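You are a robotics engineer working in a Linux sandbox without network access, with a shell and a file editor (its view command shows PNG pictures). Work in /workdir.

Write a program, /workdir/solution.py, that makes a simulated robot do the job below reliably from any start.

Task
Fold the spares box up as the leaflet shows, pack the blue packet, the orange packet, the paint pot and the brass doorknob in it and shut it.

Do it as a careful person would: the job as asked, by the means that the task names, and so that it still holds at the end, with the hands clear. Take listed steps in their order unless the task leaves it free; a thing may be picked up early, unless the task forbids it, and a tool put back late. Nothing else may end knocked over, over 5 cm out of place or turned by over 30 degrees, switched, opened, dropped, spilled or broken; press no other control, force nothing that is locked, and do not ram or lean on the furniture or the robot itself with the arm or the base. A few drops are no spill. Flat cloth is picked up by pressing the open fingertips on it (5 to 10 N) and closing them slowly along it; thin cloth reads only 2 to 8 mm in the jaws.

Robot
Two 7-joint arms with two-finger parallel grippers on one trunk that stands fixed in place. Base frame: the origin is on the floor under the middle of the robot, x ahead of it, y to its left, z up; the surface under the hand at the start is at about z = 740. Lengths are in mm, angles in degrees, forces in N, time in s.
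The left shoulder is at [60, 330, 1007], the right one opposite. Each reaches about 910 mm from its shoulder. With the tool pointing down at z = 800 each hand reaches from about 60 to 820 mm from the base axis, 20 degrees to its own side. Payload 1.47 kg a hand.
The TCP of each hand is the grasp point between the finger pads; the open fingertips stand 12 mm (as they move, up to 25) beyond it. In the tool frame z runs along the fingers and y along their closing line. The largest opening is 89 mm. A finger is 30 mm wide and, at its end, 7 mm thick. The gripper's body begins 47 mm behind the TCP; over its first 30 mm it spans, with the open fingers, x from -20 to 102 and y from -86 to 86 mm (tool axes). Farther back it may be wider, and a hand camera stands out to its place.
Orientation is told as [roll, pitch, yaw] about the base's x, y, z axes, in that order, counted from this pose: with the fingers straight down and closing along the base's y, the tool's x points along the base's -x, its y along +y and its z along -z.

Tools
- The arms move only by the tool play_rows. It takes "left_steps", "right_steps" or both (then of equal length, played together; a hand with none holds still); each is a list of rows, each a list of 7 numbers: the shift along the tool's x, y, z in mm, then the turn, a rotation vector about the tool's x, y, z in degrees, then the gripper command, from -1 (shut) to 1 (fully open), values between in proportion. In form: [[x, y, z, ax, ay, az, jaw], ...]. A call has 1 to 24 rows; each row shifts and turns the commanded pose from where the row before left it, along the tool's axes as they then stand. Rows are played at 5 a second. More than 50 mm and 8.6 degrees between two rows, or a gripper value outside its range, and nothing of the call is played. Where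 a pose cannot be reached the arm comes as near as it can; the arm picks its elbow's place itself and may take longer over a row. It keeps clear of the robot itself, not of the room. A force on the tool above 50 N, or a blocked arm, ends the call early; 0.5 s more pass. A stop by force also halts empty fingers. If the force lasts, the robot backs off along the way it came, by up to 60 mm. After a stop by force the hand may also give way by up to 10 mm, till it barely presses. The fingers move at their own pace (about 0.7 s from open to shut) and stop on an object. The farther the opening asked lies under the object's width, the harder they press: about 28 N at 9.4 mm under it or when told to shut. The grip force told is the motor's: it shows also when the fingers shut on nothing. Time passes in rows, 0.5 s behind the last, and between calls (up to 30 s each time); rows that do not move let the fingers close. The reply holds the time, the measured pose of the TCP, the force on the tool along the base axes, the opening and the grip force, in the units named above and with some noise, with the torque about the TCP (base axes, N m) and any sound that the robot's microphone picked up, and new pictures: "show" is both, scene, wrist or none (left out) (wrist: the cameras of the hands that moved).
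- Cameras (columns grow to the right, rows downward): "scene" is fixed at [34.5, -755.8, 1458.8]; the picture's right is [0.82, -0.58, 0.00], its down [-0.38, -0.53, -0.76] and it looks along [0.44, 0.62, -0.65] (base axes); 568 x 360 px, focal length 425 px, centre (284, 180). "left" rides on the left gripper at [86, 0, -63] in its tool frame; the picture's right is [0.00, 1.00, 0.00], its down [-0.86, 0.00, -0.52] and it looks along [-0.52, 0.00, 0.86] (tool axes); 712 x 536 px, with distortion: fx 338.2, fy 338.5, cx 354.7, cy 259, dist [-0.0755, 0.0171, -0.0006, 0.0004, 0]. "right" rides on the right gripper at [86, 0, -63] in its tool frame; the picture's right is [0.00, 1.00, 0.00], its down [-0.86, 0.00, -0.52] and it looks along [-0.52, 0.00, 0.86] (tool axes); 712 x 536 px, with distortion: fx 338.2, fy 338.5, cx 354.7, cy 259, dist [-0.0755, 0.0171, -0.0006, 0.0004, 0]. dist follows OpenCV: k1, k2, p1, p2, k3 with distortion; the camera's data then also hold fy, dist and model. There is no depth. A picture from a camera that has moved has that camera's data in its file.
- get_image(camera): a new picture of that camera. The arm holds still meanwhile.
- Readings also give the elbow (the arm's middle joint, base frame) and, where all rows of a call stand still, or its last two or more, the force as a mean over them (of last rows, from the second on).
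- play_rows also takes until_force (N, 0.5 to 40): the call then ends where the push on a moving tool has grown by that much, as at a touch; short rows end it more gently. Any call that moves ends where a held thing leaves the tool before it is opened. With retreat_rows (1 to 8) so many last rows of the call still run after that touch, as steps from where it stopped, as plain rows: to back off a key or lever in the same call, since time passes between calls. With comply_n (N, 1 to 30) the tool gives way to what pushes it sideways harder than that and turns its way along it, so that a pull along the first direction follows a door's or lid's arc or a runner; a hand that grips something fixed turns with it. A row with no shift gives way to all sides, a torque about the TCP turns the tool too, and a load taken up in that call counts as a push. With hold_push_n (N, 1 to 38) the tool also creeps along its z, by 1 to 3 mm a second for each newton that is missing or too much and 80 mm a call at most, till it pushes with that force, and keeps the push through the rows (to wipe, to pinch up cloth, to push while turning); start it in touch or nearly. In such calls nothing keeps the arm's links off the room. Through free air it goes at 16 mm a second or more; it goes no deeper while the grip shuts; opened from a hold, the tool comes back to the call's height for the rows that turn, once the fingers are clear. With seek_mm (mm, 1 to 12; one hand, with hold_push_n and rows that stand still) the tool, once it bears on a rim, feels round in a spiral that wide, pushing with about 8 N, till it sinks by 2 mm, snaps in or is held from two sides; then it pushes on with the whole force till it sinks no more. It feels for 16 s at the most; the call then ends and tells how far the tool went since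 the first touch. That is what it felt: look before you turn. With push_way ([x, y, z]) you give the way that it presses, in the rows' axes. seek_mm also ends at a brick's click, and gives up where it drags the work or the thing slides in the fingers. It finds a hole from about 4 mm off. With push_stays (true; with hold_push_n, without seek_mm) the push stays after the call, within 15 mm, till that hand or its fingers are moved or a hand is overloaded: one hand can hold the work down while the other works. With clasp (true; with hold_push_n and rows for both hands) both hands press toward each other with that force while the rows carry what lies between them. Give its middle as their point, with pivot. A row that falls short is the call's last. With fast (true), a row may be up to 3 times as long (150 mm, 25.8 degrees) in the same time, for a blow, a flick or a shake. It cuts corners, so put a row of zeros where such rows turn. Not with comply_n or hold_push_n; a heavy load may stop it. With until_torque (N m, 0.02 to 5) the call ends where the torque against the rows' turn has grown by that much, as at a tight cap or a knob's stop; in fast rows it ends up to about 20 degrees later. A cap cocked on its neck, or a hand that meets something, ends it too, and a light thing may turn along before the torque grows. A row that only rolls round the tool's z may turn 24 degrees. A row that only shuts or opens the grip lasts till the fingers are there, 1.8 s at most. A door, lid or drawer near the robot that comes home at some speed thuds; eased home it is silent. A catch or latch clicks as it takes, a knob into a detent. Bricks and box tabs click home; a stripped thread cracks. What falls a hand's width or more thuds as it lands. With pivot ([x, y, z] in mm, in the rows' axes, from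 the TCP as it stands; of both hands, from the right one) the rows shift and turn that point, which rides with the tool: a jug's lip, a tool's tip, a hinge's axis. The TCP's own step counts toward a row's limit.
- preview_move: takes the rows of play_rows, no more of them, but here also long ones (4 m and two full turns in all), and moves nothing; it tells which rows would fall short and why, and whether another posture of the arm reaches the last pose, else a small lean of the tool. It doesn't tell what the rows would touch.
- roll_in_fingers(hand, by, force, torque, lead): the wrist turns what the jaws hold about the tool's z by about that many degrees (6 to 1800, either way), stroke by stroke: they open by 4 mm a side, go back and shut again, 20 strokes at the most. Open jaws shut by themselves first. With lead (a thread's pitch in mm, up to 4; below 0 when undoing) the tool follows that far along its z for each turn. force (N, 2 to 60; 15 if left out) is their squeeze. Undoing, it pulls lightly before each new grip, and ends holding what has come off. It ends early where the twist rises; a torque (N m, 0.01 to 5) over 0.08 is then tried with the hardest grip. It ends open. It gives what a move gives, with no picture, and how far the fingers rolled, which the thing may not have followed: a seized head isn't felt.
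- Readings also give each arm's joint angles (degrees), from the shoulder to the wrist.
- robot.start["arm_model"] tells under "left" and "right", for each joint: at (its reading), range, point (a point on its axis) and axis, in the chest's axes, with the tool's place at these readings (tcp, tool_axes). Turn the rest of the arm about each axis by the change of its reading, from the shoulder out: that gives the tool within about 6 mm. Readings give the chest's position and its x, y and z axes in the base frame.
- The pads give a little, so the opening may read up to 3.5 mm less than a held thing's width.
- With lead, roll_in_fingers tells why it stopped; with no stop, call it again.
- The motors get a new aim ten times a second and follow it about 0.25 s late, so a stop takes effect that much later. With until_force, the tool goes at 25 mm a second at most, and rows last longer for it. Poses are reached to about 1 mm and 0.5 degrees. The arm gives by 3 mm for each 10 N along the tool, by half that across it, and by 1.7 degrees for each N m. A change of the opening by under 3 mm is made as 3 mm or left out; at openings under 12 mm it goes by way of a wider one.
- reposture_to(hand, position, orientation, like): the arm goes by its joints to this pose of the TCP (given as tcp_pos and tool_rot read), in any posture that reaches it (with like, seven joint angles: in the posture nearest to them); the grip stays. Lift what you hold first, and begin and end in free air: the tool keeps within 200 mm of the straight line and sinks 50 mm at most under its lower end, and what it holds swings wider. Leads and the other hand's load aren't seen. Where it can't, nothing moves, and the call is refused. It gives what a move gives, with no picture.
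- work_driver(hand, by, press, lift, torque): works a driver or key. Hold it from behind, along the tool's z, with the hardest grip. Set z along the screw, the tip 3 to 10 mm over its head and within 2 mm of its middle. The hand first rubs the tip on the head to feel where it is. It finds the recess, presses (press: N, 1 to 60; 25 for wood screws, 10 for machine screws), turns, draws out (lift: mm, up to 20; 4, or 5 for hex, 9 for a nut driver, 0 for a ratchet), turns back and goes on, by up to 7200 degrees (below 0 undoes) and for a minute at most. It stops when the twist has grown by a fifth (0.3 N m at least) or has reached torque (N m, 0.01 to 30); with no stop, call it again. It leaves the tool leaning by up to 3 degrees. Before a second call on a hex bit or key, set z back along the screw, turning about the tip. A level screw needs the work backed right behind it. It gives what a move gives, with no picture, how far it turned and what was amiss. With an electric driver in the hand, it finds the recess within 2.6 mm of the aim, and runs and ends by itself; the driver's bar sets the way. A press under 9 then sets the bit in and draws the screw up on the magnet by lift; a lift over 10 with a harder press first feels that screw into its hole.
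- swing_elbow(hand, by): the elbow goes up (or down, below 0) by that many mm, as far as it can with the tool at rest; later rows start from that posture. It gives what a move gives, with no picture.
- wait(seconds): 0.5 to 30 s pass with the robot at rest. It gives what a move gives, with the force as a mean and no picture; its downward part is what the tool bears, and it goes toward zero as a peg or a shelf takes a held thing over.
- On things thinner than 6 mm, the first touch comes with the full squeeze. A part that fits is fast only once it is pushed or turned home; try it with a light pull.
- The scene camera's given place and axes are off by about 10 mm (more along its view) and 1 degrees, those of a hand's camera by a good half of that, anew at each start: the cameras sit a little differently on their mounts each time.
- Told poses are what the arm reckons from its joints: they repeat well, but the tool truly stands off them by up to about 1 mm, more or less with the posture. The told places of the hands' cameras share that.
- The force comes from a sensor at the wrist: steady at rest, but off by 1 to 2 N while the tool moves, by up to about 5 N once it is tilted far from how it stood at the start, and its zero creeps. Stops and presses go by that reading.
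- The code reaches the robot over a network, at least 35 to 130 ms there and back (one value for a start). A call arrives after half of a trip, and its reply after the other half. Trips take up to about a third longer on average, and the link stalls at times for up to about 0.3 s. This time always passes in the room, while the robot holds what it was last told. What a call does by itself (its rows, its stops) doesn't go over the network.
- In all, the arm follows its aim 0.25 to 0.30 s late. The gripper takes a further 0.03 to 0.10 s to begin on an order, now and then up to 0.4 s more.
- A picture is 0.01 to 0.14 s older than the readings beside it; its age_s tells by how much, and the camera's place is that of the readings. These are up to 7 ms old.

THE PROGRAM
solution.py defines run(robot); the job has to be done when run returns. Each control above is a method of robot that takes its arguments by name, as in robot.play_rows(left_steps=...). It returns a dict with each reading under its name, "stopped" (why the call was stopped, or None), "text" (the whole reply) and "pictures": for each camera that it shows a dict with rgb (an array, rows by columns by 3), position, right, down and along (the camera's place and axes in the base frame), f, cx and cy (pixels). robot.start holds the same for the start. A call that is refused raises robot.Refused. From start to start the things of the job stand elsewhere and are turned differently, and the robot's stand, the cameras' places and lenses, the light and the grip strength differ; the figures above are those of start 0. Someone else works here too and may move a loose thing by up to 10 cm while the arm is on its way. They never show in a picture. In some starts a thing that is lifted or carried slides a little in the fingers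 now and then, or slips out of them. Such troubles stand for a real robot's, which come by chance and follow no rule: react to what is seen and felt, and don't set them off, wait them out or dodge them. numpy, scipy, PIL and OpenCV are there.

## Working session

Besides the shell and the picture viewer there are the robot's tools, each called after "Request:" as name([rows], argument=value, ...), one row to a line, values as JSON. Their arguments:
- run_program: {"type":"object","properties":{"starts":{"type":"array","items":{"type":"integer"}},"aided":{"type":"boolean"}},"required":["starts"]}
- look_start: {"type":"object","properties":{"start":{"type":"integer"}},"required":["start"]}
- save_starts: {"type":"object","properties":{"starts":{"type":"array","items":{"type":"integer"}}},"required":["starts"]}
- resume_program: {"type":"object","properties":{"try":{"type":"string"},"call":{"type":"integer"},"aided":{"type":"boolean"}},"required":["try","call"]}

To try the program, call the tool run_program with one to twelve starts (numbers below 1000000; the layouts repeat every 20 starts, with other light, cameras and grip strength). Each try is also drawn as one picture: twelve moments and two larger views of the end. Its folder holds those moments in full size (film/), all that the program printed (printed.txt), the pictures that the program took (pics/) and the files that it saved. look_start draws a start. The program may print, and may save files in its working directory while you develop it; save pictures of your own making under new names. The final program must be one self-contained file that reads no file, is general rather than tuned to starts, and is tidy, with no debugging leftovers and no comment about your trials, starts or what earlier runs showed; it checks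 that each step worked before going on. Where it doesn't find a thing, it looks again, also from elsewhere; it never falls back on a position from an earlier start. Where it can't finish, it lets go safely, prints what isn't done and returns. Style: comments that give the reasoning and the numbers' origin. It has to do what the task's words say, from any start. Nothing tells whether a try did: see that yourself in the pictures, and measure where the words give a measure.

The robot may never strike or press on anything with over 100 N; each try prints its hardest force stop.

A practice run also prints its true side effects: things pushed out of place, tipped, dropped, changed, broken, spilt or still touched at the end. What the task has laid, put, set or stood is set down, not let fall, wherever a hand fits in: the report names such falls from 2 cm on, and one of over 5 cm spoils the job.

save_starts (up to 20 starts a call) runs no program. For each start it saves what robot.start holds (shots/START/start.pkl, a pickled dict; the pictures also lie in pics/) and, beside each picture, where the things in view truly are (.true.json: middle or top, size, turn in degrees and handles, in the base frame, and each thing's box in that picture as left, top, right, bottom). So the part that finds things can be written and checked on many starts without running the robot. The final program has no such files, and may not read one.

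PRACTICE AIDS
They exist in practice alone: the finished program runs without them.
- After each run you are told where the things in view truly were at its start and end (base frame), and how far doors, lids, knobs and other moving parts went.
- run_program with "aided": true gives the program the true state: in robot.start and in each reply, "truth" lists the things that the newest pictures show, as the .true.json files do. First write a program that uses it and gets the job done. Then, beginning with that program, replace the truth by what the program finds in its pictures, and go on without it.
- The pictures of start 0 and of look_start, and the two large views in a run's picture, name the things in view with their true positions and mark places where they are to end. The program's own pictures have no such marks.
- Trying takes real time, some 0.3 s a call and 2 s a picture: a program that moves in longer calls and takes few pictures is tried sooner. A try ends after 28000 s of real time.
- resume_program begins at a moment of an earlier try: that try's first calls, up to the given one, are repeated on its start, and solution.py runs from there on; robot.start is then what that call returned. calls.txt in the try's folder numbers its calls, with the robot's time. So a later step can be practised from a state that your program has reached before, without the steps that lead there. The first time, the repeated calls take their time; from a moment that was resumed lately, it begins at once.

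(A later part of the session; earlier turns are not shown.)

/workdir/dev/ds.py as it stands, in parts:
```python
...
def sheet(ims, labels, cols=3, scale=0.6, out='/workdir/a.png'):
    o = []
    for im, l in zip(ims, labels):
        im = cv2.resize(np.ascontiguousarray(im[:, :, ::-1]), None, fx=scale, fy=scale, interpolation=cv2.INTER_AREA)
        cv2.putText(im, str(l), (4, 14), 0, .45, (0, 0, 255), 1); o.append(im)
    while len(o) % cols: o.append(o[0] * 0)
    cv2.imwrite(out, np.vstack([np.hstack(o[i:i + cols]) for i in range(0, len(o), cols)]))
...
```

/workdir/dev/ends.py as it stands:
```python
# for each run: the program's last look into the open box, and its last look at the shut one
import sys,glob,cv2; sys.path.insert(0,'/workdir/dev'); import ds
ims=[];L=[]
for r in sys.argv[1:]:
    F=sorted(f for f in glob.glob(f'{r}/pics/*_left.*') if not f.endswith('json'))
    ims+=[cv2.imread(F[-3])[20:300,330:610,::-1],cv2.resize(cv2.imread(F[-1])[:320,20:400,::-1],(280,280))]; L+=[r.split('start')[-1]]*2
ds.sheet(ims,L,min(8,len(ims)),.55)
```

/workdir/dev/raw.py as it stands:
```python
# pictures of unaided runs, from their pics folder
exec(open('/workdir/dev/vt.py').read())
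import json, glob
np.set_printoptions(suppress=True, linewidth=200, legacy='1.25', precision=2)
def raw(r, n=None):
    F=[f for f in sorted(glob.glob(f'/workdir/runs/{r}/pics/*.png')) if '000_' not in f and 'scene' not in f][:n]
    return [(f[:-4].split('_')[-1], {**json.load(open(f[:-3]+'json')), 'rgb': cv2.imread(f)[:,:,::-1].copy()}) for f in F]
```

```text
truly, at the start (base frame, mm): spares box middle [398.0, 208.0, 741.0], turned 14.0 degrees; blue packet middle [317.0, -295.0, 751.0], turned -63.0 degrees; spares box inside top [397.0, 210.0, 743.0], turned 14.0 degrees; orange packet middle [472.0, -150.0, 752.0], turned -89.0 degrees; paint pot middle [297.0, -193.0, 758.0], turned -4.0 degrees; brass doorknob middle [411.0, -43.0, 755.0], turned 11.0 degrees; spares box front wall middle [425.0, 96.0, 741.0], turned to -0.0 degrees (shut 90.0, open 0.0); spares box wall top middle [431.0, 69.0, 741.0], turned to -0.0 degrees (shut 90.0, open 0.0); spares box right side middle [505.0, 234.0, 741.0], turned to 0.0 degrees (shut 90.0, open 0.0); spares box right front ear middle [533.0, 120.0, 741.0], turned to -0.0 degrees (shut 90.0, open 0.0); spares box inner wall middle [438.0, 43.0, 741.0], turned to 0.0 degrees (shut 90.0, open 0.0); spares box left side middle [290.0, 182.0, 741.0], turned to 0.0 degrees (shut 90.0, open 0.0); spares box left front ear middle [318.0, 68.0, 741.0], turned to -0.0 degrees (shut 90.0, open 0.0); spares box back wall middle [370.0, 321.0, 741.0], turned to -0.0 degrees (shut 90.0, open 0.0); spares box right back ear middle [478.0, 346.0, 741.0], turned to 0.0 degrees (shut 90.0, open 0.0); spares box left back ear middle [263.0, 294.0, 741.0], turned to 0.0 degrees (shut 90.0, open 0.0)
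truly, at the end (base frame, mm): spares box middle [377.0, -70.0, 741.0], turned 0.0 degrees; spares box inside top [377.0, -68.0, 743.0], turned 0.0 degrees; spares box right lid wing middle [457.0, -66.0, 771.0], turned to 97.0 degrees (shut 90.0, open 0.0); spares box right side middle [464.0, -70.0, 766.0], turned to 90.1 degrees (shut 90.0, open 0.0); spares box lid middle [377.0, -63.0, 789.0], turned to 92.7 degrees (shut 90.0, open 0.0); spares box wall top middle [377.0, -158.0, 789.0], turned to 91.4 degrees (shut 90.0, open 0.0); spares box right front ear middle [434.0, -159.0, 765.0], turned to 89.6 degrees (shut 90.0, open 0.0); spares box lid flap middle [377.0, -150.0, 770.0], turned to 86.9 degrees (shut 90.0, open 0.0); spares box inner wall middle [377.0, -154.0, 766.0], turned to 87.8 degrees (shut 90.0, open 0.0); spares box front wall middle [377.0, -162.0, 766.0], turned to 89.4 degrees (shut 90.0, open 0.0); spares box back wall middle [378.0, 23.0, 766.0], turned to 87.4 degrees (shut 90.0, open 0.0); spares box left lid wing middle [297.0, -65.0, 771.0], turned to 96.2 degrees (shut 90.0, open 0.0); spares box left side middle [291.0, -69.0, 766.0], turned to 90.7 degrees (shut 90.0, open 0.0); blue work shorts middle [862.0, -150.0, 743.0], its own corners (two of the hem, then the upper outer ends) [[1100.0, -467.0, 747.0], [1100.0, 167.0, 747.0], [620.0, 48.0, 747.0], [621.0, -345.0, 751.0]], the middle of its top edge [620.0, -150.0, 742.0], 100% lying open
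truly, parts that move: spares box front wall turns from 90 (shut) to 0 (open) degrees: -0 at the start, -0 to 90.6 on the way, 89.4 at the end; spares box wall top turns from 90 (shut) to 0 (open) degrees: -0 at the start, -0 to 98.6 on the way, 91.4 at the end; spares box right side turns from 90 (shut) to 0 (open) degrees: 0 at the start, 0 to 157.9 on the way, 90.1 at the end; spares box right front ear turns from 90 (shut) to 0 (open) degrees: -0 at the start, -68.9 to 157.9 on the way, 89.6 at the end; spares box inner wall turns from 90 (shut) to 0 (open) degrees: 0 at the start, 0 to 109.3 on the way, 87.8 at the end; spares box left side turns from 90 (shut) to 0 (open) degrees: 0 at the start, 0 to 158.9 on the way, 90.7 at the end; spares box left front ear turns from 90 (shut) to 0 (open) degrees: -0 at the start, -72.1 to 156.8 on the way, 89.6 at the end; spares box back wall turns from 90 (shut) to 0 (open) degrees: -0 at the start, -0.1 to 90.5 on the way, 87.4 at the end
making room for the blank: the fingers came down on something
The box is folded, packed and shut.

start 20999: the program ran to its end; ended at 831 s after 425 calls; force stops 0; side effects: none; picture: runs/078_start20999/film.png
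truly, at the start (base frame, mm): spares box middle [401.0, 130.0, 741.0], turned -3.0 degrees; blue packet middle [417.0, -248.0, 751.0], turned -38.0 degrees; spares box inside top [401.0, 131.0, 743.0], turned -3.0 degrees; orange packet middle [430.0, -153.0, 752.0], turned 78.0 degrees; paint pot middle [319.0, -167.0, 758.0], turned 146.0 degrees; brass doorknob middle [321.0, -76.0, 755.0], turned 140.0 degrees; spares box right side middle [512.0, 123.0, 741.0], turned to 0.0 degrees (shut 90.0, open 0.0); spares box front wall middle [394.0, 14.0, 741.0], turned to -0.0 degrees (shut 90.0, open 0.0); spares box right front ear middle [505.0, 6.0, 741.0], turned to -0.0 degrees (shut 90.0, open 0.0); spares box wall top middle [393.0, -13.0, 741.0], turned to -0.0 degrees (shut 90.0, open 0.0); spares box inner wall middle [391.0, -40.0, 741.0], turned to 0.0 degrees (shut 90.0, open 0.0); spares box back wall middle [408.0, 245.0, 741.0], turned to -0.0 degrees (shut 90.0, open 0.0); spares box right back ear middle [519.0, 238.0, 741.0], turned to 0.0 degrees (shut 90.0, open 0.0); spares box left side middle [291.0, 136.0, 741.0], turned to 0.0 degrees (shut 90.0, open 0.0); spares box left front ear middle [284.0, 19.0, 741.0], turned to -0.0 degrees (shut 90.0, open 0.0); spares box left back ear middle [298.0, 251.0, 741.0], turned to 0.0 degrees (shut 90.0, open 0.0)
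truly, at the end (base frame, mm): spares box middle [377.0, -70.0, 741.0], turned -1.0 degrees; spares box inside top [377.0, -69.0, 743.0], turned -1.0 degrees; spares box right lid wing middle [456.0, -67.0, 771.0], turned to 98.7 degrees (shut 90.0, open 0.0); spares box right side middle [463.0, -72.0, 766.0], turned to 89.6 degrees (shut 90.0, open 0.0); spares box lid middle [377.0, -63.0, 789.0], turned to 92.6 degrees (shut 90.0, open 0.0); spares box wall top middle [375.0, -159.0, 789.0], turned to 93.1 degrees (shut 90.0, open 0.0); spares box right front ear middle [433.0, -159.0, 766.0], turned to 89.6 degrees (shut 90.0, open 0.0); spares box right back ear middle [438.0, 17.0, 766.0], turned to 89.4 degrees (shut 90.0, open 0.0); spares box lid flap middle [376.0, -150.0, 770.0], turned to 87.0 degrees (shut 90.0, open 0.0); spares box inner wall middle [376.0, -155.0, 765.0], turned to 86.0 degrees (shut 90.0, open 0.0); spares box front wall middle [375.0, -162.0, 766.0], turned to 89.4 degrees (shut 90.0, open 0.0); spares box back wall middle [378.0, 22.0, 766.0], turned to 87.4 degrees (shut 90.0, open 0.0); spares box left lid wing middle [296.0, -65.0, 771.0], turned to 94.7 degrees (shut 90.0, open 0.0); spares box left side middle [291.0, -69.0, 766.0], turned to 91.2 degrees (shut 90.0, open 0.0)
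truly, parts that move: spares box right side turns from 90 (shut) to 0 (open) degrees: 0 at the start, 0 to 157.8 on the way, 89.6 at the end; spares box front wall turns from 90 (shut) to 0 (open) degrees: -0 at the start, -0 to 90.6 on the way, 89.4 at the end; spares box right front ear turns from 90 (shut) to 0 (open) degrees: -0 at the start, -68 to 156.5 on the way, 89.6 at the end; spares box wall top turns from 90 (shut) to 0 (open) degrees: -0 at the start, -0 to 98.6 on the way, 93.1 at the end; spares box inner wall turns from 90 (shut) to 0 (open) degrees: 0 at the start, 0 to 109.1 on the way, 86 at the end; spares box back wall turns from 90 (shut) to 0 (open) degrees: -0 at the start, -0.1 to 90.5 on the way, 87.4 at the end; spares box right back ear turns from 90 (shut) to 0 (open) degrees: 0 at the start, -67.9 to 157 on the way, 89.4 at the end; spares box left side turns from 90 (shut) to 0 (open) degrees: 0 at the start, 0 to 158.7 on the way, 91.2 at the end
making room for the blank: the grip is empty
The box is folded, packed and shut.
```

```bash
cd /workdir; cmp solution.py dev/solution_v4.py && echo "solution = v4"; python3 dev/ends.py runs/078_*; cp a.png b.png; python3 - <<'EOF'
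exec(open('/workdir/dev/raw.py').read())
ims=[];L=[]
for r in ('078_start20124','078_start20510'):
    R=raw(r,42)
    idx=[i for i,(h,d) in enumerate(R) if h=='left' and i>=12]
    for i in idx[:4]:
        for j in (i,i+1):
            h,d=R[j]; ims.append(d['rgb'][:330]); L.append(f"{r[9:]} {j} {h[0]} {np.round(d['position'])}")
ds.sheet(ims,L,4,.48)
EOF
for r in 20124 20510; do awk 'NR>=55 && NR<=125 {printf "%s:%s%s ", $1, $2, substr($4,1,1)}' runs/078_start$r/calls.txt; echo; echo; done
```

```text
solution = v4
55:90.2p 56:93.0p 57:93.9p 58:96.9p 59:98.3p 60:99.4p 61:100.4p 62:103.7p 63:103.8g 64:106.6p 65:106.7g 66:108.8p 67:109.0g 68:111.2p 69:113.8p 70:115.1r 71:118.3r 72:121.7p 73:121.9g 74:125.5p 75:125.5g 76:127.9p 77:129.2p 78:132.7p 79:133.7p 80:135.6p 81:135.7g 82:137.3p 83:137.4g 84:141.9p 85:143.2p 86:145.2p 87:149.7p 88:154.4p 89:156.6r 90:158.1r 91:162.1p 92:162.2g 93:165.7p 94:165.8g 95:170.2p 96:171.5p 97:174.6p 98:175.6p 99:179.5p 100:179.6g 101:183.2p 102:183.3g 103:185.5p 104:187.5p 105:190.3r 106:192.7r 107:198.1p 108:199.2p 109:199.2g 110:203.6p 111:206.0p 112:207.3p 113:209.1p 114:209.9p 115:212.0p 116:213.6p 117:216.1p 118:217.3p 119:218.6p 120:220.8p 121:226.3p 122:231.1p 123:232.5p 124:234.3p 125:236.4p 

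55:86.5p 56:89.7p 57:90.5p 58:93.0p 59:94.4p 60:95.3p 61:98.5p 62:98.5g 63:99.8p 64:103.6p 65:105.8p 66:109.5p 67:110.2p 68:113.2p 69:114.6p 70:115.6p 71:116.5p 72:120.7p 73:120.8g 74:123.4p 75:123.5g 76:125.4p 77:125.4g 78:127.6p 79:130.1p 80:132.0r 81:135.2r 82:139.3p 83:139.4g 84:143.1p 85:143.2g 86:145.5p 87:146.8p 88:151.6p 89:152.5p 90:154.3p 91:154.3g 92:155.8p 93:155.8g 94:160.1p 95:161.1p 96:165.7p 97:170.0p 98:171.5r 99:173.9r 100:177.0p 101:177.1g 102:180.4p 103:180.5g 104:185.6p 105:186.7p 106:189.7p 107:190.7p 108:194.4p 109:194.5g 110:197.9p 111:198.0g 112:200.1p 113:202.1p 114:204.7r 115:207.0r 116:212.4p 117:213.9p 118:214.0g 119:218.2p 120:220.0p 121:221.2p 122:223.5p 123:224.3p 124:226.4p 125:227.9p 
```

View /workdir/b.png

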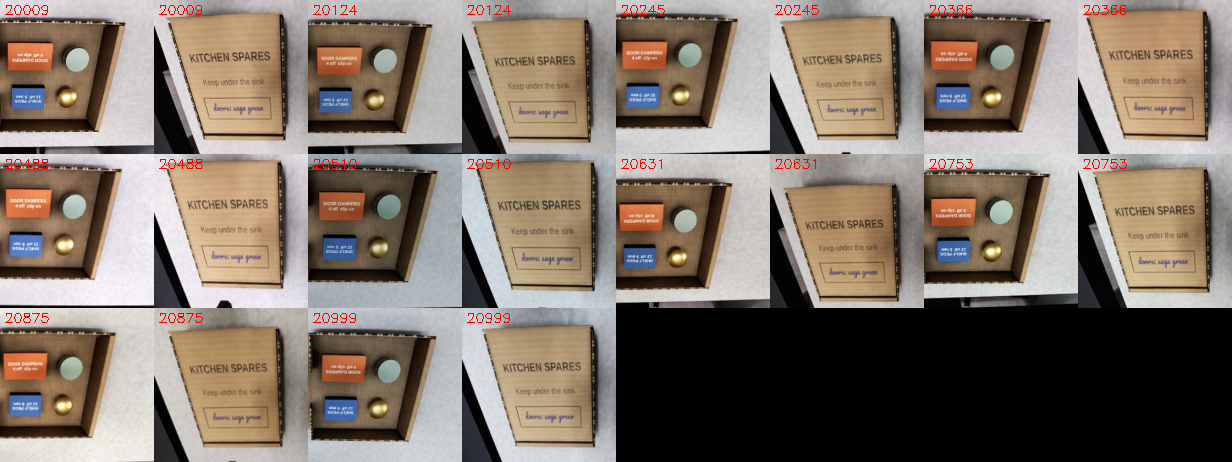

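View /workdir/a.png

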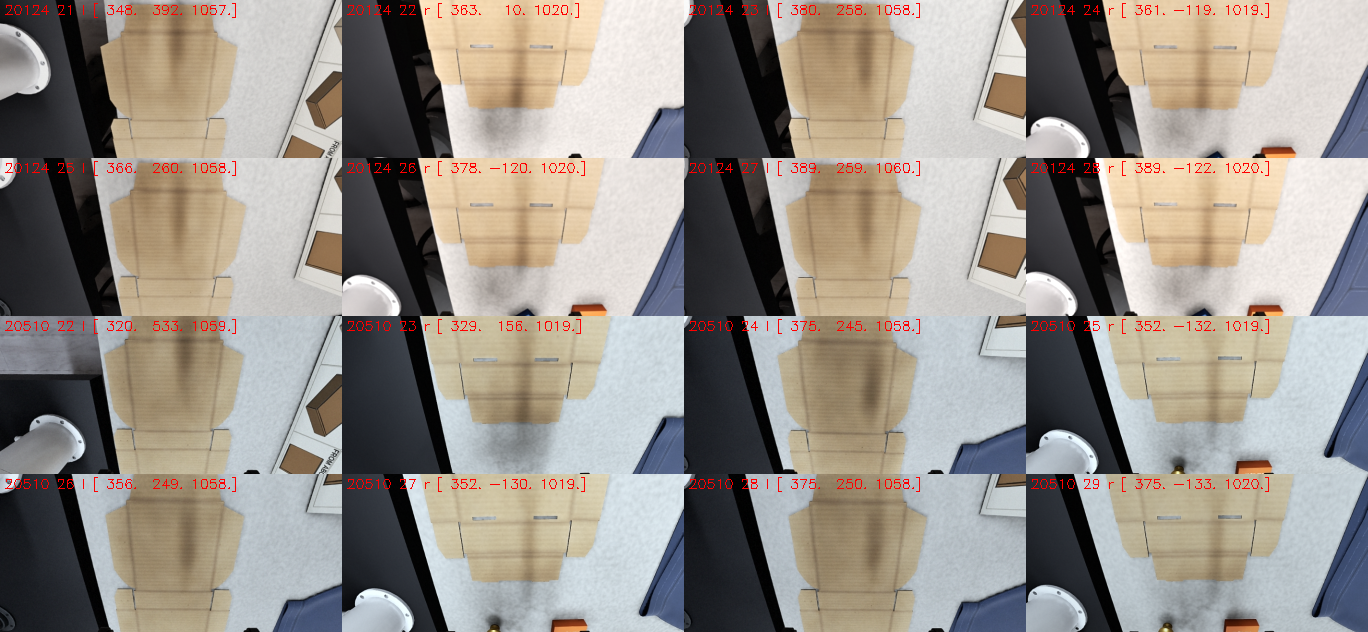

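```bash
cd /workdir && cmp solution.py dev/solution_v4.py && echo same && wc -l solution.py src/*.py && cat src/c_job.py | sed -n 1,260p
```

```text
same
  1364 solution.py
   243 src/a_core.py
   457 src/b_eyes.py
   650 src/c_job.py
    14 src/d_run.py
  2728 total
class Lever:
    """One hand turning one panel up about its crease.

    Its frame has the crease as the y axis and x (called u) pointing out along the flat panel.  The fingers stand
    side by side along the panel's edge and push with their narrow faces."""

    def __init__(self, arms, hand, frame, length, width, camera_in=True):
        self.arms, self.hand, self.frame, self.length, self.width = arms, hand, frame, length, width
        self.axes, self.edge = down(0 if camera_in else 180), HALF_FINGER * (1 if camera_in else -1)
        self.felt, self.pressed = vec(0, 0, 0), 4.5

    def at(self, u, z, lean=0, lead=0, lift=0):
        """The fingertips' foremost inner corner at u, the lowest at z; one finger leads and lifts by so many mm."""
        span = self.width + 8
        tilt = turn(Z, np.degrees(lead / span)) @ turn(X, np.degrees(lift / span)) @ turn(Y, lean)
        p = vec(u + abs(lead) / 2, 0, z + lift / 2) + self.felt
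        return self.frame.aim(p, tilt @ self.axes, self.width, self.edge)

    def move(self, path, *args, **options):
        return self.arms.move(*args, **{self.hand: path}, **options)

    def tip(self):
        return self.frame.local(self.arms.tip(self.hand, self.edge))

    def touch(self, goal, force):
        touched = self.move(goal, 1, until_force=force)
        self.arms.sync(self.hand)
        return touched

    def pry(self, push, overhang=0):
        """Get the fingertips 6 mm below the edge of a flat panel.

        No finger fits under 3 mm of card.  So one nib presses on the cut edge and lifts it by friction as the
        hand rocks; then the other finger, still down on the table, takes over with its pad, and the first comes
        down beside it.  Where the panel overhangs the table, both pads can simply lift it; where no edge is
        felt, it is off the table already."""
        length, lead, lift = self.length, 2 * NIB, 5.5
        self.felt = vec(0, 0, 0)
        self.arms.travel(**{self.hand: self.at(length + 6 + overhang, 6, 0, lead)})
        self.move(self.at(length + 6, 4, 0, lead), 10)
        on_table = self.touch(self.at(length + 6, -4, 0, lead), 2.5)
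        if on_table:
            self.felt[2], z = self.tip()[2], 0
        else:
            lead, z = 0, -6
        self.move(self.at(length + 5, z, 0, lead))
        free = self.arms.force(self.hand)
        if not self.touch(self.at(length - 10, z, 0, lead), 4):
            return
        u = self.tip()[0] - lead / 2 - push / GIVE
        self.move(self.at(u, z, 0, lead), 2)
        lacking = push - (self.arms.force(self.hand) - free) @ self.frame.axes[:, 0]
        if lacking > 1:
            u -= min(3.5, lacking / 1.5)
            self.move(self.at(u, z, 0, lead), 2)
        if on_table:
            self.move(self.at(u, 0.3, 0, lead, lift), swing=2)
            self.move([self.at(u, 0.3, 0, -3, lift), self.at(u, 0.3, 0, -3), self.at(u, 0.3)], swing=2.5)
        else:
            self.move(self.at(u - 1, 2), 2)
        self.felt[0] = self.tip()[0] - length + 0.5
        self.pressed = self.tip()[0] - u

    def arc(self, angle):
        """The fingers behind the panel's edge when it stands at this angle.

        As soon as the table leaves room, they lean by 18 degrees so that their faces lift, and press in less."""
        corner = (0, HALF) + self.length * unit(angle) + HALF * unit(angle - 90)
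        lean = np.interp(angle, [60, 100], [18, 8]) if angle > 60 else np.interp(corner[1], [8.5, 16.7], [0, 18])
        overlap = np.interp(angle, [40, 70], [7.5, 9])
        press = np.interp(angle, [15, 35, 60], [self.pressed, 5.5, 4.5])
        face = max(90 - lean, angle)
        u, z = corner - overlap * unit(face) - press * unit(face - 90)
        return self.at(u, max(z, 0.7 + (2 * HALF_FINGER - NIB) * unit(lean)[1]), lean)

    def raise_to(self, top, push):
        self.pry(push)
        self.move([self.arc(a) for a in (*np.arange(12, 66, 6), *np.arange(68, top - 3, 9.4), top)])

    def crease(self, top, push):
        """Bend to top and hold: after 4 s a crease keeps 0.65 of its bend beyond 12 degrees."""
        self.raise_to(top, push)
        self.arms.pause(self.hand, 4.2)
        free = min(80, 0.65 * (top - 12) - 15)
        u = self.length * unit(free)[0] + 16
        self.move([self.arc(a) for a in np.linspace(top - 12, free, 4)] + [self.at(u, 40, 5), self.at(u, 80)])


class Job:
    # Where the things go in the box: that leaves the fingers room beside them, and the wings and the flap theirs.
    PLACES = dict(zip(THINGS, ((-35, 35), (35, 35), (35, -35), (-35, -35))))
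    # Each millimetre under a thing's width grips with 3 N.  Cartons bear little; round things need and bear more.
    SQUEEZE = dict(zip(THINGS, (4, 4, 6, 10)))
    # The middle of a wing's straight edge.
    WING_AT = 232
    # A nib slips off the cut edge under a push of less than about 8 N, and shoves the box at 12 N.
    PUSHES = 9, 8.3, 9.7

    def __init__(self, robot):
        self.arms, self.eyes = Arms(robot), Eyes(robot)
        self.doing, self.edge, self.goal = 'finding the blank', None, None
        self.dropped, self.slides = set(), dict.fromkeys(THINGS, 0)

    @property
    def box(self):
        return self.eyes.box

    def ensure(self, what, done, step, rounds=2, needed=False):
        """Repeat a step, which is told how hard to pry, till a look shows that it is done.

        One that is needed in any case is made whatever the first look shows."""
        for push in (*self.PUSHES * rounds, None):
            try:
                self.doing = what
                if done() and not needed:
                    return
                if push:
                    needed = False
                    step(push)
            except Trouble as trouble:
                print(f'{what}: {trouble}'[:150])
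                self.arms.reposture()
        raise GiveUp('it does not come right')

    # ---- looking ----

    def find_box(self):
        """Look from high up, and from more places till the box is found."""
        pictures = []
        for x, y in ((430, 250), (330, 160), (500, 330)):
            self.arms.travel(250, left=WORLD.aim((x, y, 300), down(180), 89),
                             right=WORLD.aim((x, -y, 300), down(180), 89))
            pictures += [self.eyes.snap(hand) for hand in HANDS]
            if self.eyes.search_box(pictures):
                self.eyes.fit_box(pictures, (16, 8))
                return
        raise GiveUp('the box is nowhere to be seen')

    def calibrate(self):
        """The cameras sit up to 20 mm off their told places.  Views of the flat blank from all round show how."""
        for _ in range(3):
            self.arms.reposture()
            self.find_box()
            pictures = []
            for left, right, z, yaw in ((230, -110, 260, 270), (325, -165, 110, 270), (230, -110, 150, 180),
                                        (325, -165, 110, 90), (230, -110, 200, 90)):
                with suppress(Trouble):
                    self.arms.travel(left=self.box.aim((0, left, z), down(yaw), 89),
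                                     right=self.box.aim((0, right, z), down(yaw), 89))
                pictures += [self.eyes.snap(hand) for hand in HANDS]
            if self.eyes.fit_box(pictures, (24, 12, 6, 4), calibrate=True):
                return
        raise GiveUp('the views of the blank do not agree')

    def view(self, hand, x, y, z, yaw, panel=None):
        """Look at the box from this place in its frame; that renews its pose and measures the panel's angle."""
        for _ in range(3):
            self.arms.travel(**{hand: self.box.aim((x, y, z), down(yaw), 80)})
            picture = self.eyes.snap(hand)
            if self.eyes.watch(picture, panel):
                return picture
            self.find_box()
        raise GiveUp('the box does not look as it should')

    def angle(self, panel, *place):
        self.view(*place, panel=panel)
        return self.eyes.angles[panel]

    def park_left(self):
        self.arms.travel(left=WORLD.aim((350, 380, 250), down(180), 40))

    def look_round(self):
        """Find the things from above the table's right half; while one is missing, look from more places.

        The camera looks along the table first: with the dark floor in view it burns the pale things out."""
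        self.park_left()
        seen = {}
        for k, (*place, yaw) in enumerate(((460, -60, 280, 270), (460, -300, 280, 270), (460, -500, 280, 270),
                                           (400, -330, 280, 90), (570, -330, 200, 180), (570, -100, 200, 180),
                                           (350, -330, 200, 180), (350, -100, 200, 180), (420, 130, 280, 180))):
            self.arms.travel(right=WORLD.aim(place, down(yaw), 89))
            picture = self.eyes.snap('right')
            self.eyes.read_table(picture)
            for name in THINGS:
                thing = self.eyes.sight(picture, name)
                if thing and (name not in seen or thing.fit > seen[name].fit):
                    seen[name] = thing
            if k >= 2 and len(seen) == len(THINGS):
                self.eyes.things = seen
                return
        raise GiveUp('not found: ' + ', '.join(name for name in THINGS if name not in seen))

    def spot(self, name):
        """Measure a thing from close above.  If it isn't seen there, find it anew."""
        for _ in range(5):
            _, frame, _, opening = self.best_grip(name)
            self.arms.travel(right=self.over(frame, (35, 0, 110), opening))
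            if name not in self.eyes.note_things(self.eyes.snap('right')):
                self.look_round()
            if np.linalg.norm(self.eyes.things[name].frame.origin - frame.origin) < 20:
                return
        raise GiveUp(f'the {name} cannot be made out')

    # ---- carrying ----

    @staticmethod
    def over(frame, p, width):
        """A waypoint of the right hand with the fingers down.  Near its shoulder the wrist leans out of the way."""
        away = (frame.world(p) - (*SHOULDER['right'], 0)) * (1, 1, 0)
        lean = np.clip((230 - np.linalg.norm(away)) / 4, 0, 15)
        axis = np.cross(Z, away) @ frame.axes / np.linalg.norm(away)
        return frame.aim(p + 0.4 * lean * Z, turn(axis, lean) @ down(0), width)

    @staticmethod
    def room(frame, opening, obstacles):
        """How far the open fingers, standing on the table, keep from the obstacles.  They thicken upward."""
        x, y, z = abs(frame.local(obstacles)).T
        return np.maximum(x - HALF_FINGER, y - opening / 2 - FINGER_THICK - 0.28 * z).min()

    def best_grip(self, name, any_way=False):
        """Room, frame, the thing's width there and the opening.  Only a packet's narrow way fits into the box."""
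        thing, obstacles, grips = self.eyes.things[name], self.eyes.obstacles(name), []
        length, width, _ = thing.size
        ways = [(yaw, width) for yaw in range(105, 271, 15)] if length == width else \
            [(thing.frame.yaw, width), (thing.frame.yaw + 90, length)][:1 + any_way]
        for yaw, across in ways:
            frame = Frame(*thing.frame.origin[:2], 100 + (yaw - 100) % 180)
            for opening in np.minimum((across + 26, across + 12), FULL_OPEN):
                grips.append((self.room(frame, opening, obstacles), frame, across, opening))
        return max(grips, key=lambda g: min(g[0], 7) + (g[3] - g[2]) / 5 - g[2] / 20 - abs(g[1].yaw - 180) / 100)

    def take(self, name, here, width, opening):
        """Grip a thing; the opening that holds it."""
        arms, shut = self.arms, width - self.SQUEEZE[name]
        arms.travel(right=self.over(here, (0, 0, 70), opening))
        low = self.over(here, (0, 0, self.eyes.things[name].floor + 5), shut)
        if arms.move(20, right=(*low[:2], opening), until_force=8):
            raise Trouble('the fingers came down on something')
        arms.pause('right', 1, shut)
        if arms.width('right') < shut + 1.2:
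            raise Trouble('the grip is empty')
        return shut

    def carry(self, name, grip, place, floor):
        """Carry a thing 10 mm over all that stands, and set it down by feel."""
        arms, thing, (_, here, width, opening) = self.arms, self.eyes.things[name], grip
        shut, top = self.take(name, here, width, opening), self.eyes.obstacles(name)[:, 2].max() - TABLE + 15

        def go(*frames):
            arms.move(30, right=[self.over(frame, (0, 0, top), shut) for frame in frames], carrying=True)

        def seen_at():
            return self.eyes.snap('right').held(name, arms.tip('right') + 10 * Z)

        def lower():
            arms.move(5, right=self.over(place, (0, 0, floor), shut), until_force=3, carrying=True)
            arms.sync('right')
            return arms.tip('right')[2] - TABLE - floor

        self.dropped.add(name)
```

```bash
cd /workdir && cat src/a_core.py
```

```text
"""Fold the spares box, pack the four things in it and shut it.

A model of the blank, a tree of hinged panels, is laid on the hand cameras' pictures.  It tells where the box is
and how far each panel stands, before and after every step; a step that has not worked is made again.  One hand
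holds the box down while the other bends a panel far beyond its place, since card springs back.

Lengths are in mm, angles in degrees, forces in N.  The box's own frame has its origin on the table under the
middle of the base, y toward the lid and x toward the side that is farther from the robot.
"""
import re
from contextlib import suppress
from functools import partial

import cv2
import numpy as np
from scipy.optimize import least_squares
from scipy.spatial.transform import Rotation

X, Y, Z = np.eye(3)
HANDS = ('left', 'right')
SHOULDER = {'left': np.array([60.0, 330.0]), 'right': np.array([60.0, -330.0])}
TABLE = 740.0
# A wrist nearer than about 170 mm to its own shoulder's axis meets the upper arm.
ARM_ROOM = 187.0
# A finger is 30 mm wide and 7 mm thick at its end; its nib, the last 2.7 mm, is set back from the pad's sides.
HALF_FINGER, FINGER_THICK, NIB = 15.0, 7.0, 2.2
FULL_OPEN = 89.0
# Arm and fingers give 1 mm to so many newtons across the tool.
GIVE = 1.8


class Trouble(Exception):
    """A step went wrong in a way that another go may mend."""


class GiveUp(Exception):
    """A step could not be done."""


def vec(*a):
    return np.array(a, float)


def unit(deg):
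    return vec(np.cos(np.radians(deg)), np.sin(np.radians(deg)))


def turn(axis, deg):
    return Rotation.from_rotvec(np.radians(deg) * np.asarray(axis, float)).as_matrix()


def down(yaw):
    """The tool's axes with the fingers straight down.  The camera is at -x for yaw 0, at -y for 90, and so on."""
    return turn(Z, yaw) @ np.diag([-1.0, 1.0, -1.0])


def tip_depth(width):
    """How far the fingertips stand beyond the TCP: they swing on 55 mm links, from 12 mm (open) to 25 mm."""
    return np.sqrt(55.0 ** 2 - (width / 2 - 9.0) ** 2) - 29.9


class Frame:
    """A place on the table with a heading."""

    def __init__(self, x, y, yaw):
        self.origin, self.yaw, self.axes = vec(x, y, TABLE), yaw, turn(Z, yaw)

    def world(self, p):
        return self.origin + np.asarray(p, float) @ self.axes.T

    def local(self, p):
        return (np.asarray(p, float) - self.origin) @ self.axes

    def child(self, x, y, yaw):
        return Frame(*self.world((x, y, 0))[:2], self.yaw + yaw)

    def aim(self, p, axes, width, edge=0.0):
        """The waypoint that puts the middle of the fingertips (moved by edge along the tool's x) at p."""
        axes = self.axes @ axes
        return self.world(p) - axes @ vec(edge, 0, tip_depth(width)), axes, width


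WORLD = Frame(0, 0, 0)


class Arms:
    """Turns waypoints (TCP, tool axes, opening) into rows and keeps track of what was commanded."""

    def __init__(self, robot):
        self.robot, self.reply = robot, robot.start
        self.command = {}
        self.opening = {h: self.width(h) for h in HANDS}
        self.holding = {}
        self.sync(*HANDS)

    def pose(self, hand):
        axes = Rotation.from_euler('xyz', self.reply[hand + '_tool_rot'], degrees=True).as_matrix() @ down(0)
        return vec(*self.reply[hand + '_tcp_pos']), axes

    def width(self, hand):
        return self.reply[hand + '_width']

    def force(self, hand):
        return vec(*self.reply[hand + '_wrist_force'])

    def tip(self, hand, edge=0.0):
        p, axes = self.pose(hand)
        return p + axes @ vec(edge, 0, tip_depth(self.width(hand)))

    def sync(self, *hands):
        for hand in hands:
            self.command[hand] = self.pose(hand)

    def shifted(self, hand, by=(0, 0, 0), width=None):
        p, axes = self.command[hand]
        return p + by, axes, self.opening[hand] if width is None else width

    @staticmethod
    def unpack(hand, p, axes):
        """Place, lean and yaw.  The last joint allows one turn, which begins at the bearing from the shoulder."""
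        normal = np.cross(-Z, axes[:, 2])
        lean = normal * np.arctan2(np.linalg.norm(normal), -axes[2, 2]) / max(np.linalg.norm(normal), 1e-9)
        upright = Rotation.from_rotvec(-lean).as_matrix() @ axes
        yaw = np.degrees(np.arctan2(-upright[0, 1], upright[1, 1]))
        dx, dy = p[:2] - SHOULDER[hand]
        bearing = np.degrees(np.arctan2(dy, dx)) - 10
        return np.r_[p, np.degrees(lean), bearing + (yaw - bearing) % 360]

    def plan(self, paths, step, swing, rows):
        """The rows of each hand, and for each row the number of the waypoint that it leads to."""
        plan, leads_to = {h: [] for h in paths}, []
        for k in range(max(map(len, paths.values()))):
            legs, count = {}, rows
            for hand, path in paths.items():
                p, axes, self.opening[hand] = path[min(k, len(path) - 1)]
                a = self.unpack(hand, *self.command[hand])
                d = self.unpack(hand, p, axes) - a
                legs[hand] = a, d
                count = max(count, np.linalg.norm(d[:3]) / step, np.linalg.norm(d[3:]) / swing)
            count = int(np.ceil(count - 1e-6))
            leads_to += [k] * count
            for hand, (a, d) in legs.items():
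                jaw = float(np.clip(2 * self.opening[hand] / FULL_OPEN - 1, -1, 1))
                for i in range(1, count + 1):
                    q = a + d * i / count
                    (p0, axes0), axes = self.command[hand], turn(q[3:6], 1) @ down(q[6])
                    twist = Rotation.from_matrix(axes0.T @ axes).as_rotvec(degrees=True)
                    plan[hand].append([*map(float, axes0.T @ (q[:3] - p0)), *map(float, twist), jaw])
                    self.command[hand] = q[:3], axes
        return plan, leads_to

    def move(self, step=40, swing=7.5, rows=1, left=None, right=None, carrying=False, **options):
        """Go through the waypoints, at least `rows` rows to each.  True if until_force ended it by a touch.

        step and swing are the mm and degrees per row; the arm allows 50 and 8.6, and 24 rows in a call."""
        paths = {h: p if isinstance(p, list) else [p] for h, p in zip(HANDS, (left, right)) if p is not None}
        for _ in range(6):
            plan, leads_to = self.plan(paths, step, swing, rows)
            for first in range(0, len(leads_to), 24):
                steps = {h + '_steps': r[first:first + 24] for h, r in plan.items()}
                self.reply = self.robot.play_rows(**steps, **options)
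                stop, text = self.reply['stopped'] or '', self.reply['text']
                if stop or 'out of reach' in text:
                    break
            else:
                return False
            self.sync(*paths)
            if 'as was asked' in stop:
                return True
            if 'held thing' not in stop or carrying:
                raise Trouble(stop or re.search(r'.*out of reach.*', text).group())
            # Card that springs out from between the fingers also counts as a lost load: just go on.
            k = leads_to[first + int(re.search(r'row (\d+)', stop).group(1)) - 1]
            paths = {h: p[min(k, len(p) - 1):] for h, p in paths.items()}
        raise Trouble('the move keeps being stopped')

    def pause(self, hand, seconds, width=None):
        self.move(rows=round(5 * seconds), **{hand: self.shifted(hand, width=width)})

    def travel(self, clear=90, **goals):
        """Up till the fingertips are `clear` over the table, across, and down to the goals in free air."""
        paths = {}
        for hand, (p, axes, width) in goals.items():
            if self.holding.pop(hand, None):
                self.move(**{hand: self.shifted(hand, 30 * Z)})
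                self.sync(hand)
            rise = max(0, TABLE + clear - self.tip(hand)[2])
            over = max(0, TABLE + clear - (p + axes[:, 2] * tip_depth(width))[2])
            paths[hand] = [self.shifted(hand, rise * Z), (p + over * Z, axes, width), (p, axes, width)]
            if not over:
                paths[hand].pop()
        self.move(48, **paths)
        # In free air the tool is where it is told to be, so this takes out what earlier contacts left over.
        self.sync(*goals)

    def hold(self, hand, goal, push, against):
        """Press the work down on the table with one hand, and keep pressing."""
        p, axes, width = goal
        if hand not in self.holding or np.linalg.norm(self.pose(hand)[0] - p) > 12:
            self.travel(**{hand: (p + 4 * Z, axes, width)})
            self.holding[hand] = push, self.force(hand)
            self.press(hand, vec(0, 0, 0), 6)
        self.brace(hand, against)

    def brace(self, hand, against):
        """Load the holding hand sideways against a coming push, so that its give doesn't let the card slide.

        Pressing with a leaning tool leaves a sideways force too."""
        lacking = self.force(hand) - self.holding[hand][1] - against
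        self.press(hand, lacking * (1, 1, 0) / GIVE, 3)

    def press(self, hand, by, rows):
        way = [float(v) for v in self.command[hand][1].T @ -Z]
        self.move(rows=rows, hold_push_n=self.holding[hand][0], push_way=way, push_stays=True,
                  **{hand: self.shifted(hand, by)})
        self.sync(hand)

    def let_go(self):
        """Open a little and go straight up, out of whatever the fingers were in, and as high as a lid stands ajar."""
        self.holding.clear()
        for hand in HANDS:
            self.sync(hand)
            rise, width = max(0, TABLE + 220 - self.tip(hand)[2]), min(self.width(hand) + 20, FULL_OPEN)
            with suppress(Trouble):
                self.move(15, rows=3, **{hand: [self.shifted(hand, min(rise, 2) * Z, width),
                                                self.shifted(hand, rise * Z, width)]})
            self.sync(hand)

    def reposture(self):
        """Both arms elbow up over their own halves of the table, whichever way their wrists were wound.

        An arm picks its elbow's place itself, and over many moves that wanders, also into the other arm's way.  So
        this comes before each stretch of two-handed work, and after any trouble."""
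        self.let_go()
        for hand, side in zip(HANDS, (1, -1)):
            for x, y, z in ((430, 250, 1050), (400, 360, 1100), (450, 160, 1080)):
                with suppress(self.robot.Refused):
                    self.reply = self.robot.reposture_to(hand=hand, position=[x, y * side, z], orientation=[0, 0, 180],
                                                         like=[12, -20, 0, 120, 0, 78, 12])
                    break
            self.sync(hand)
```

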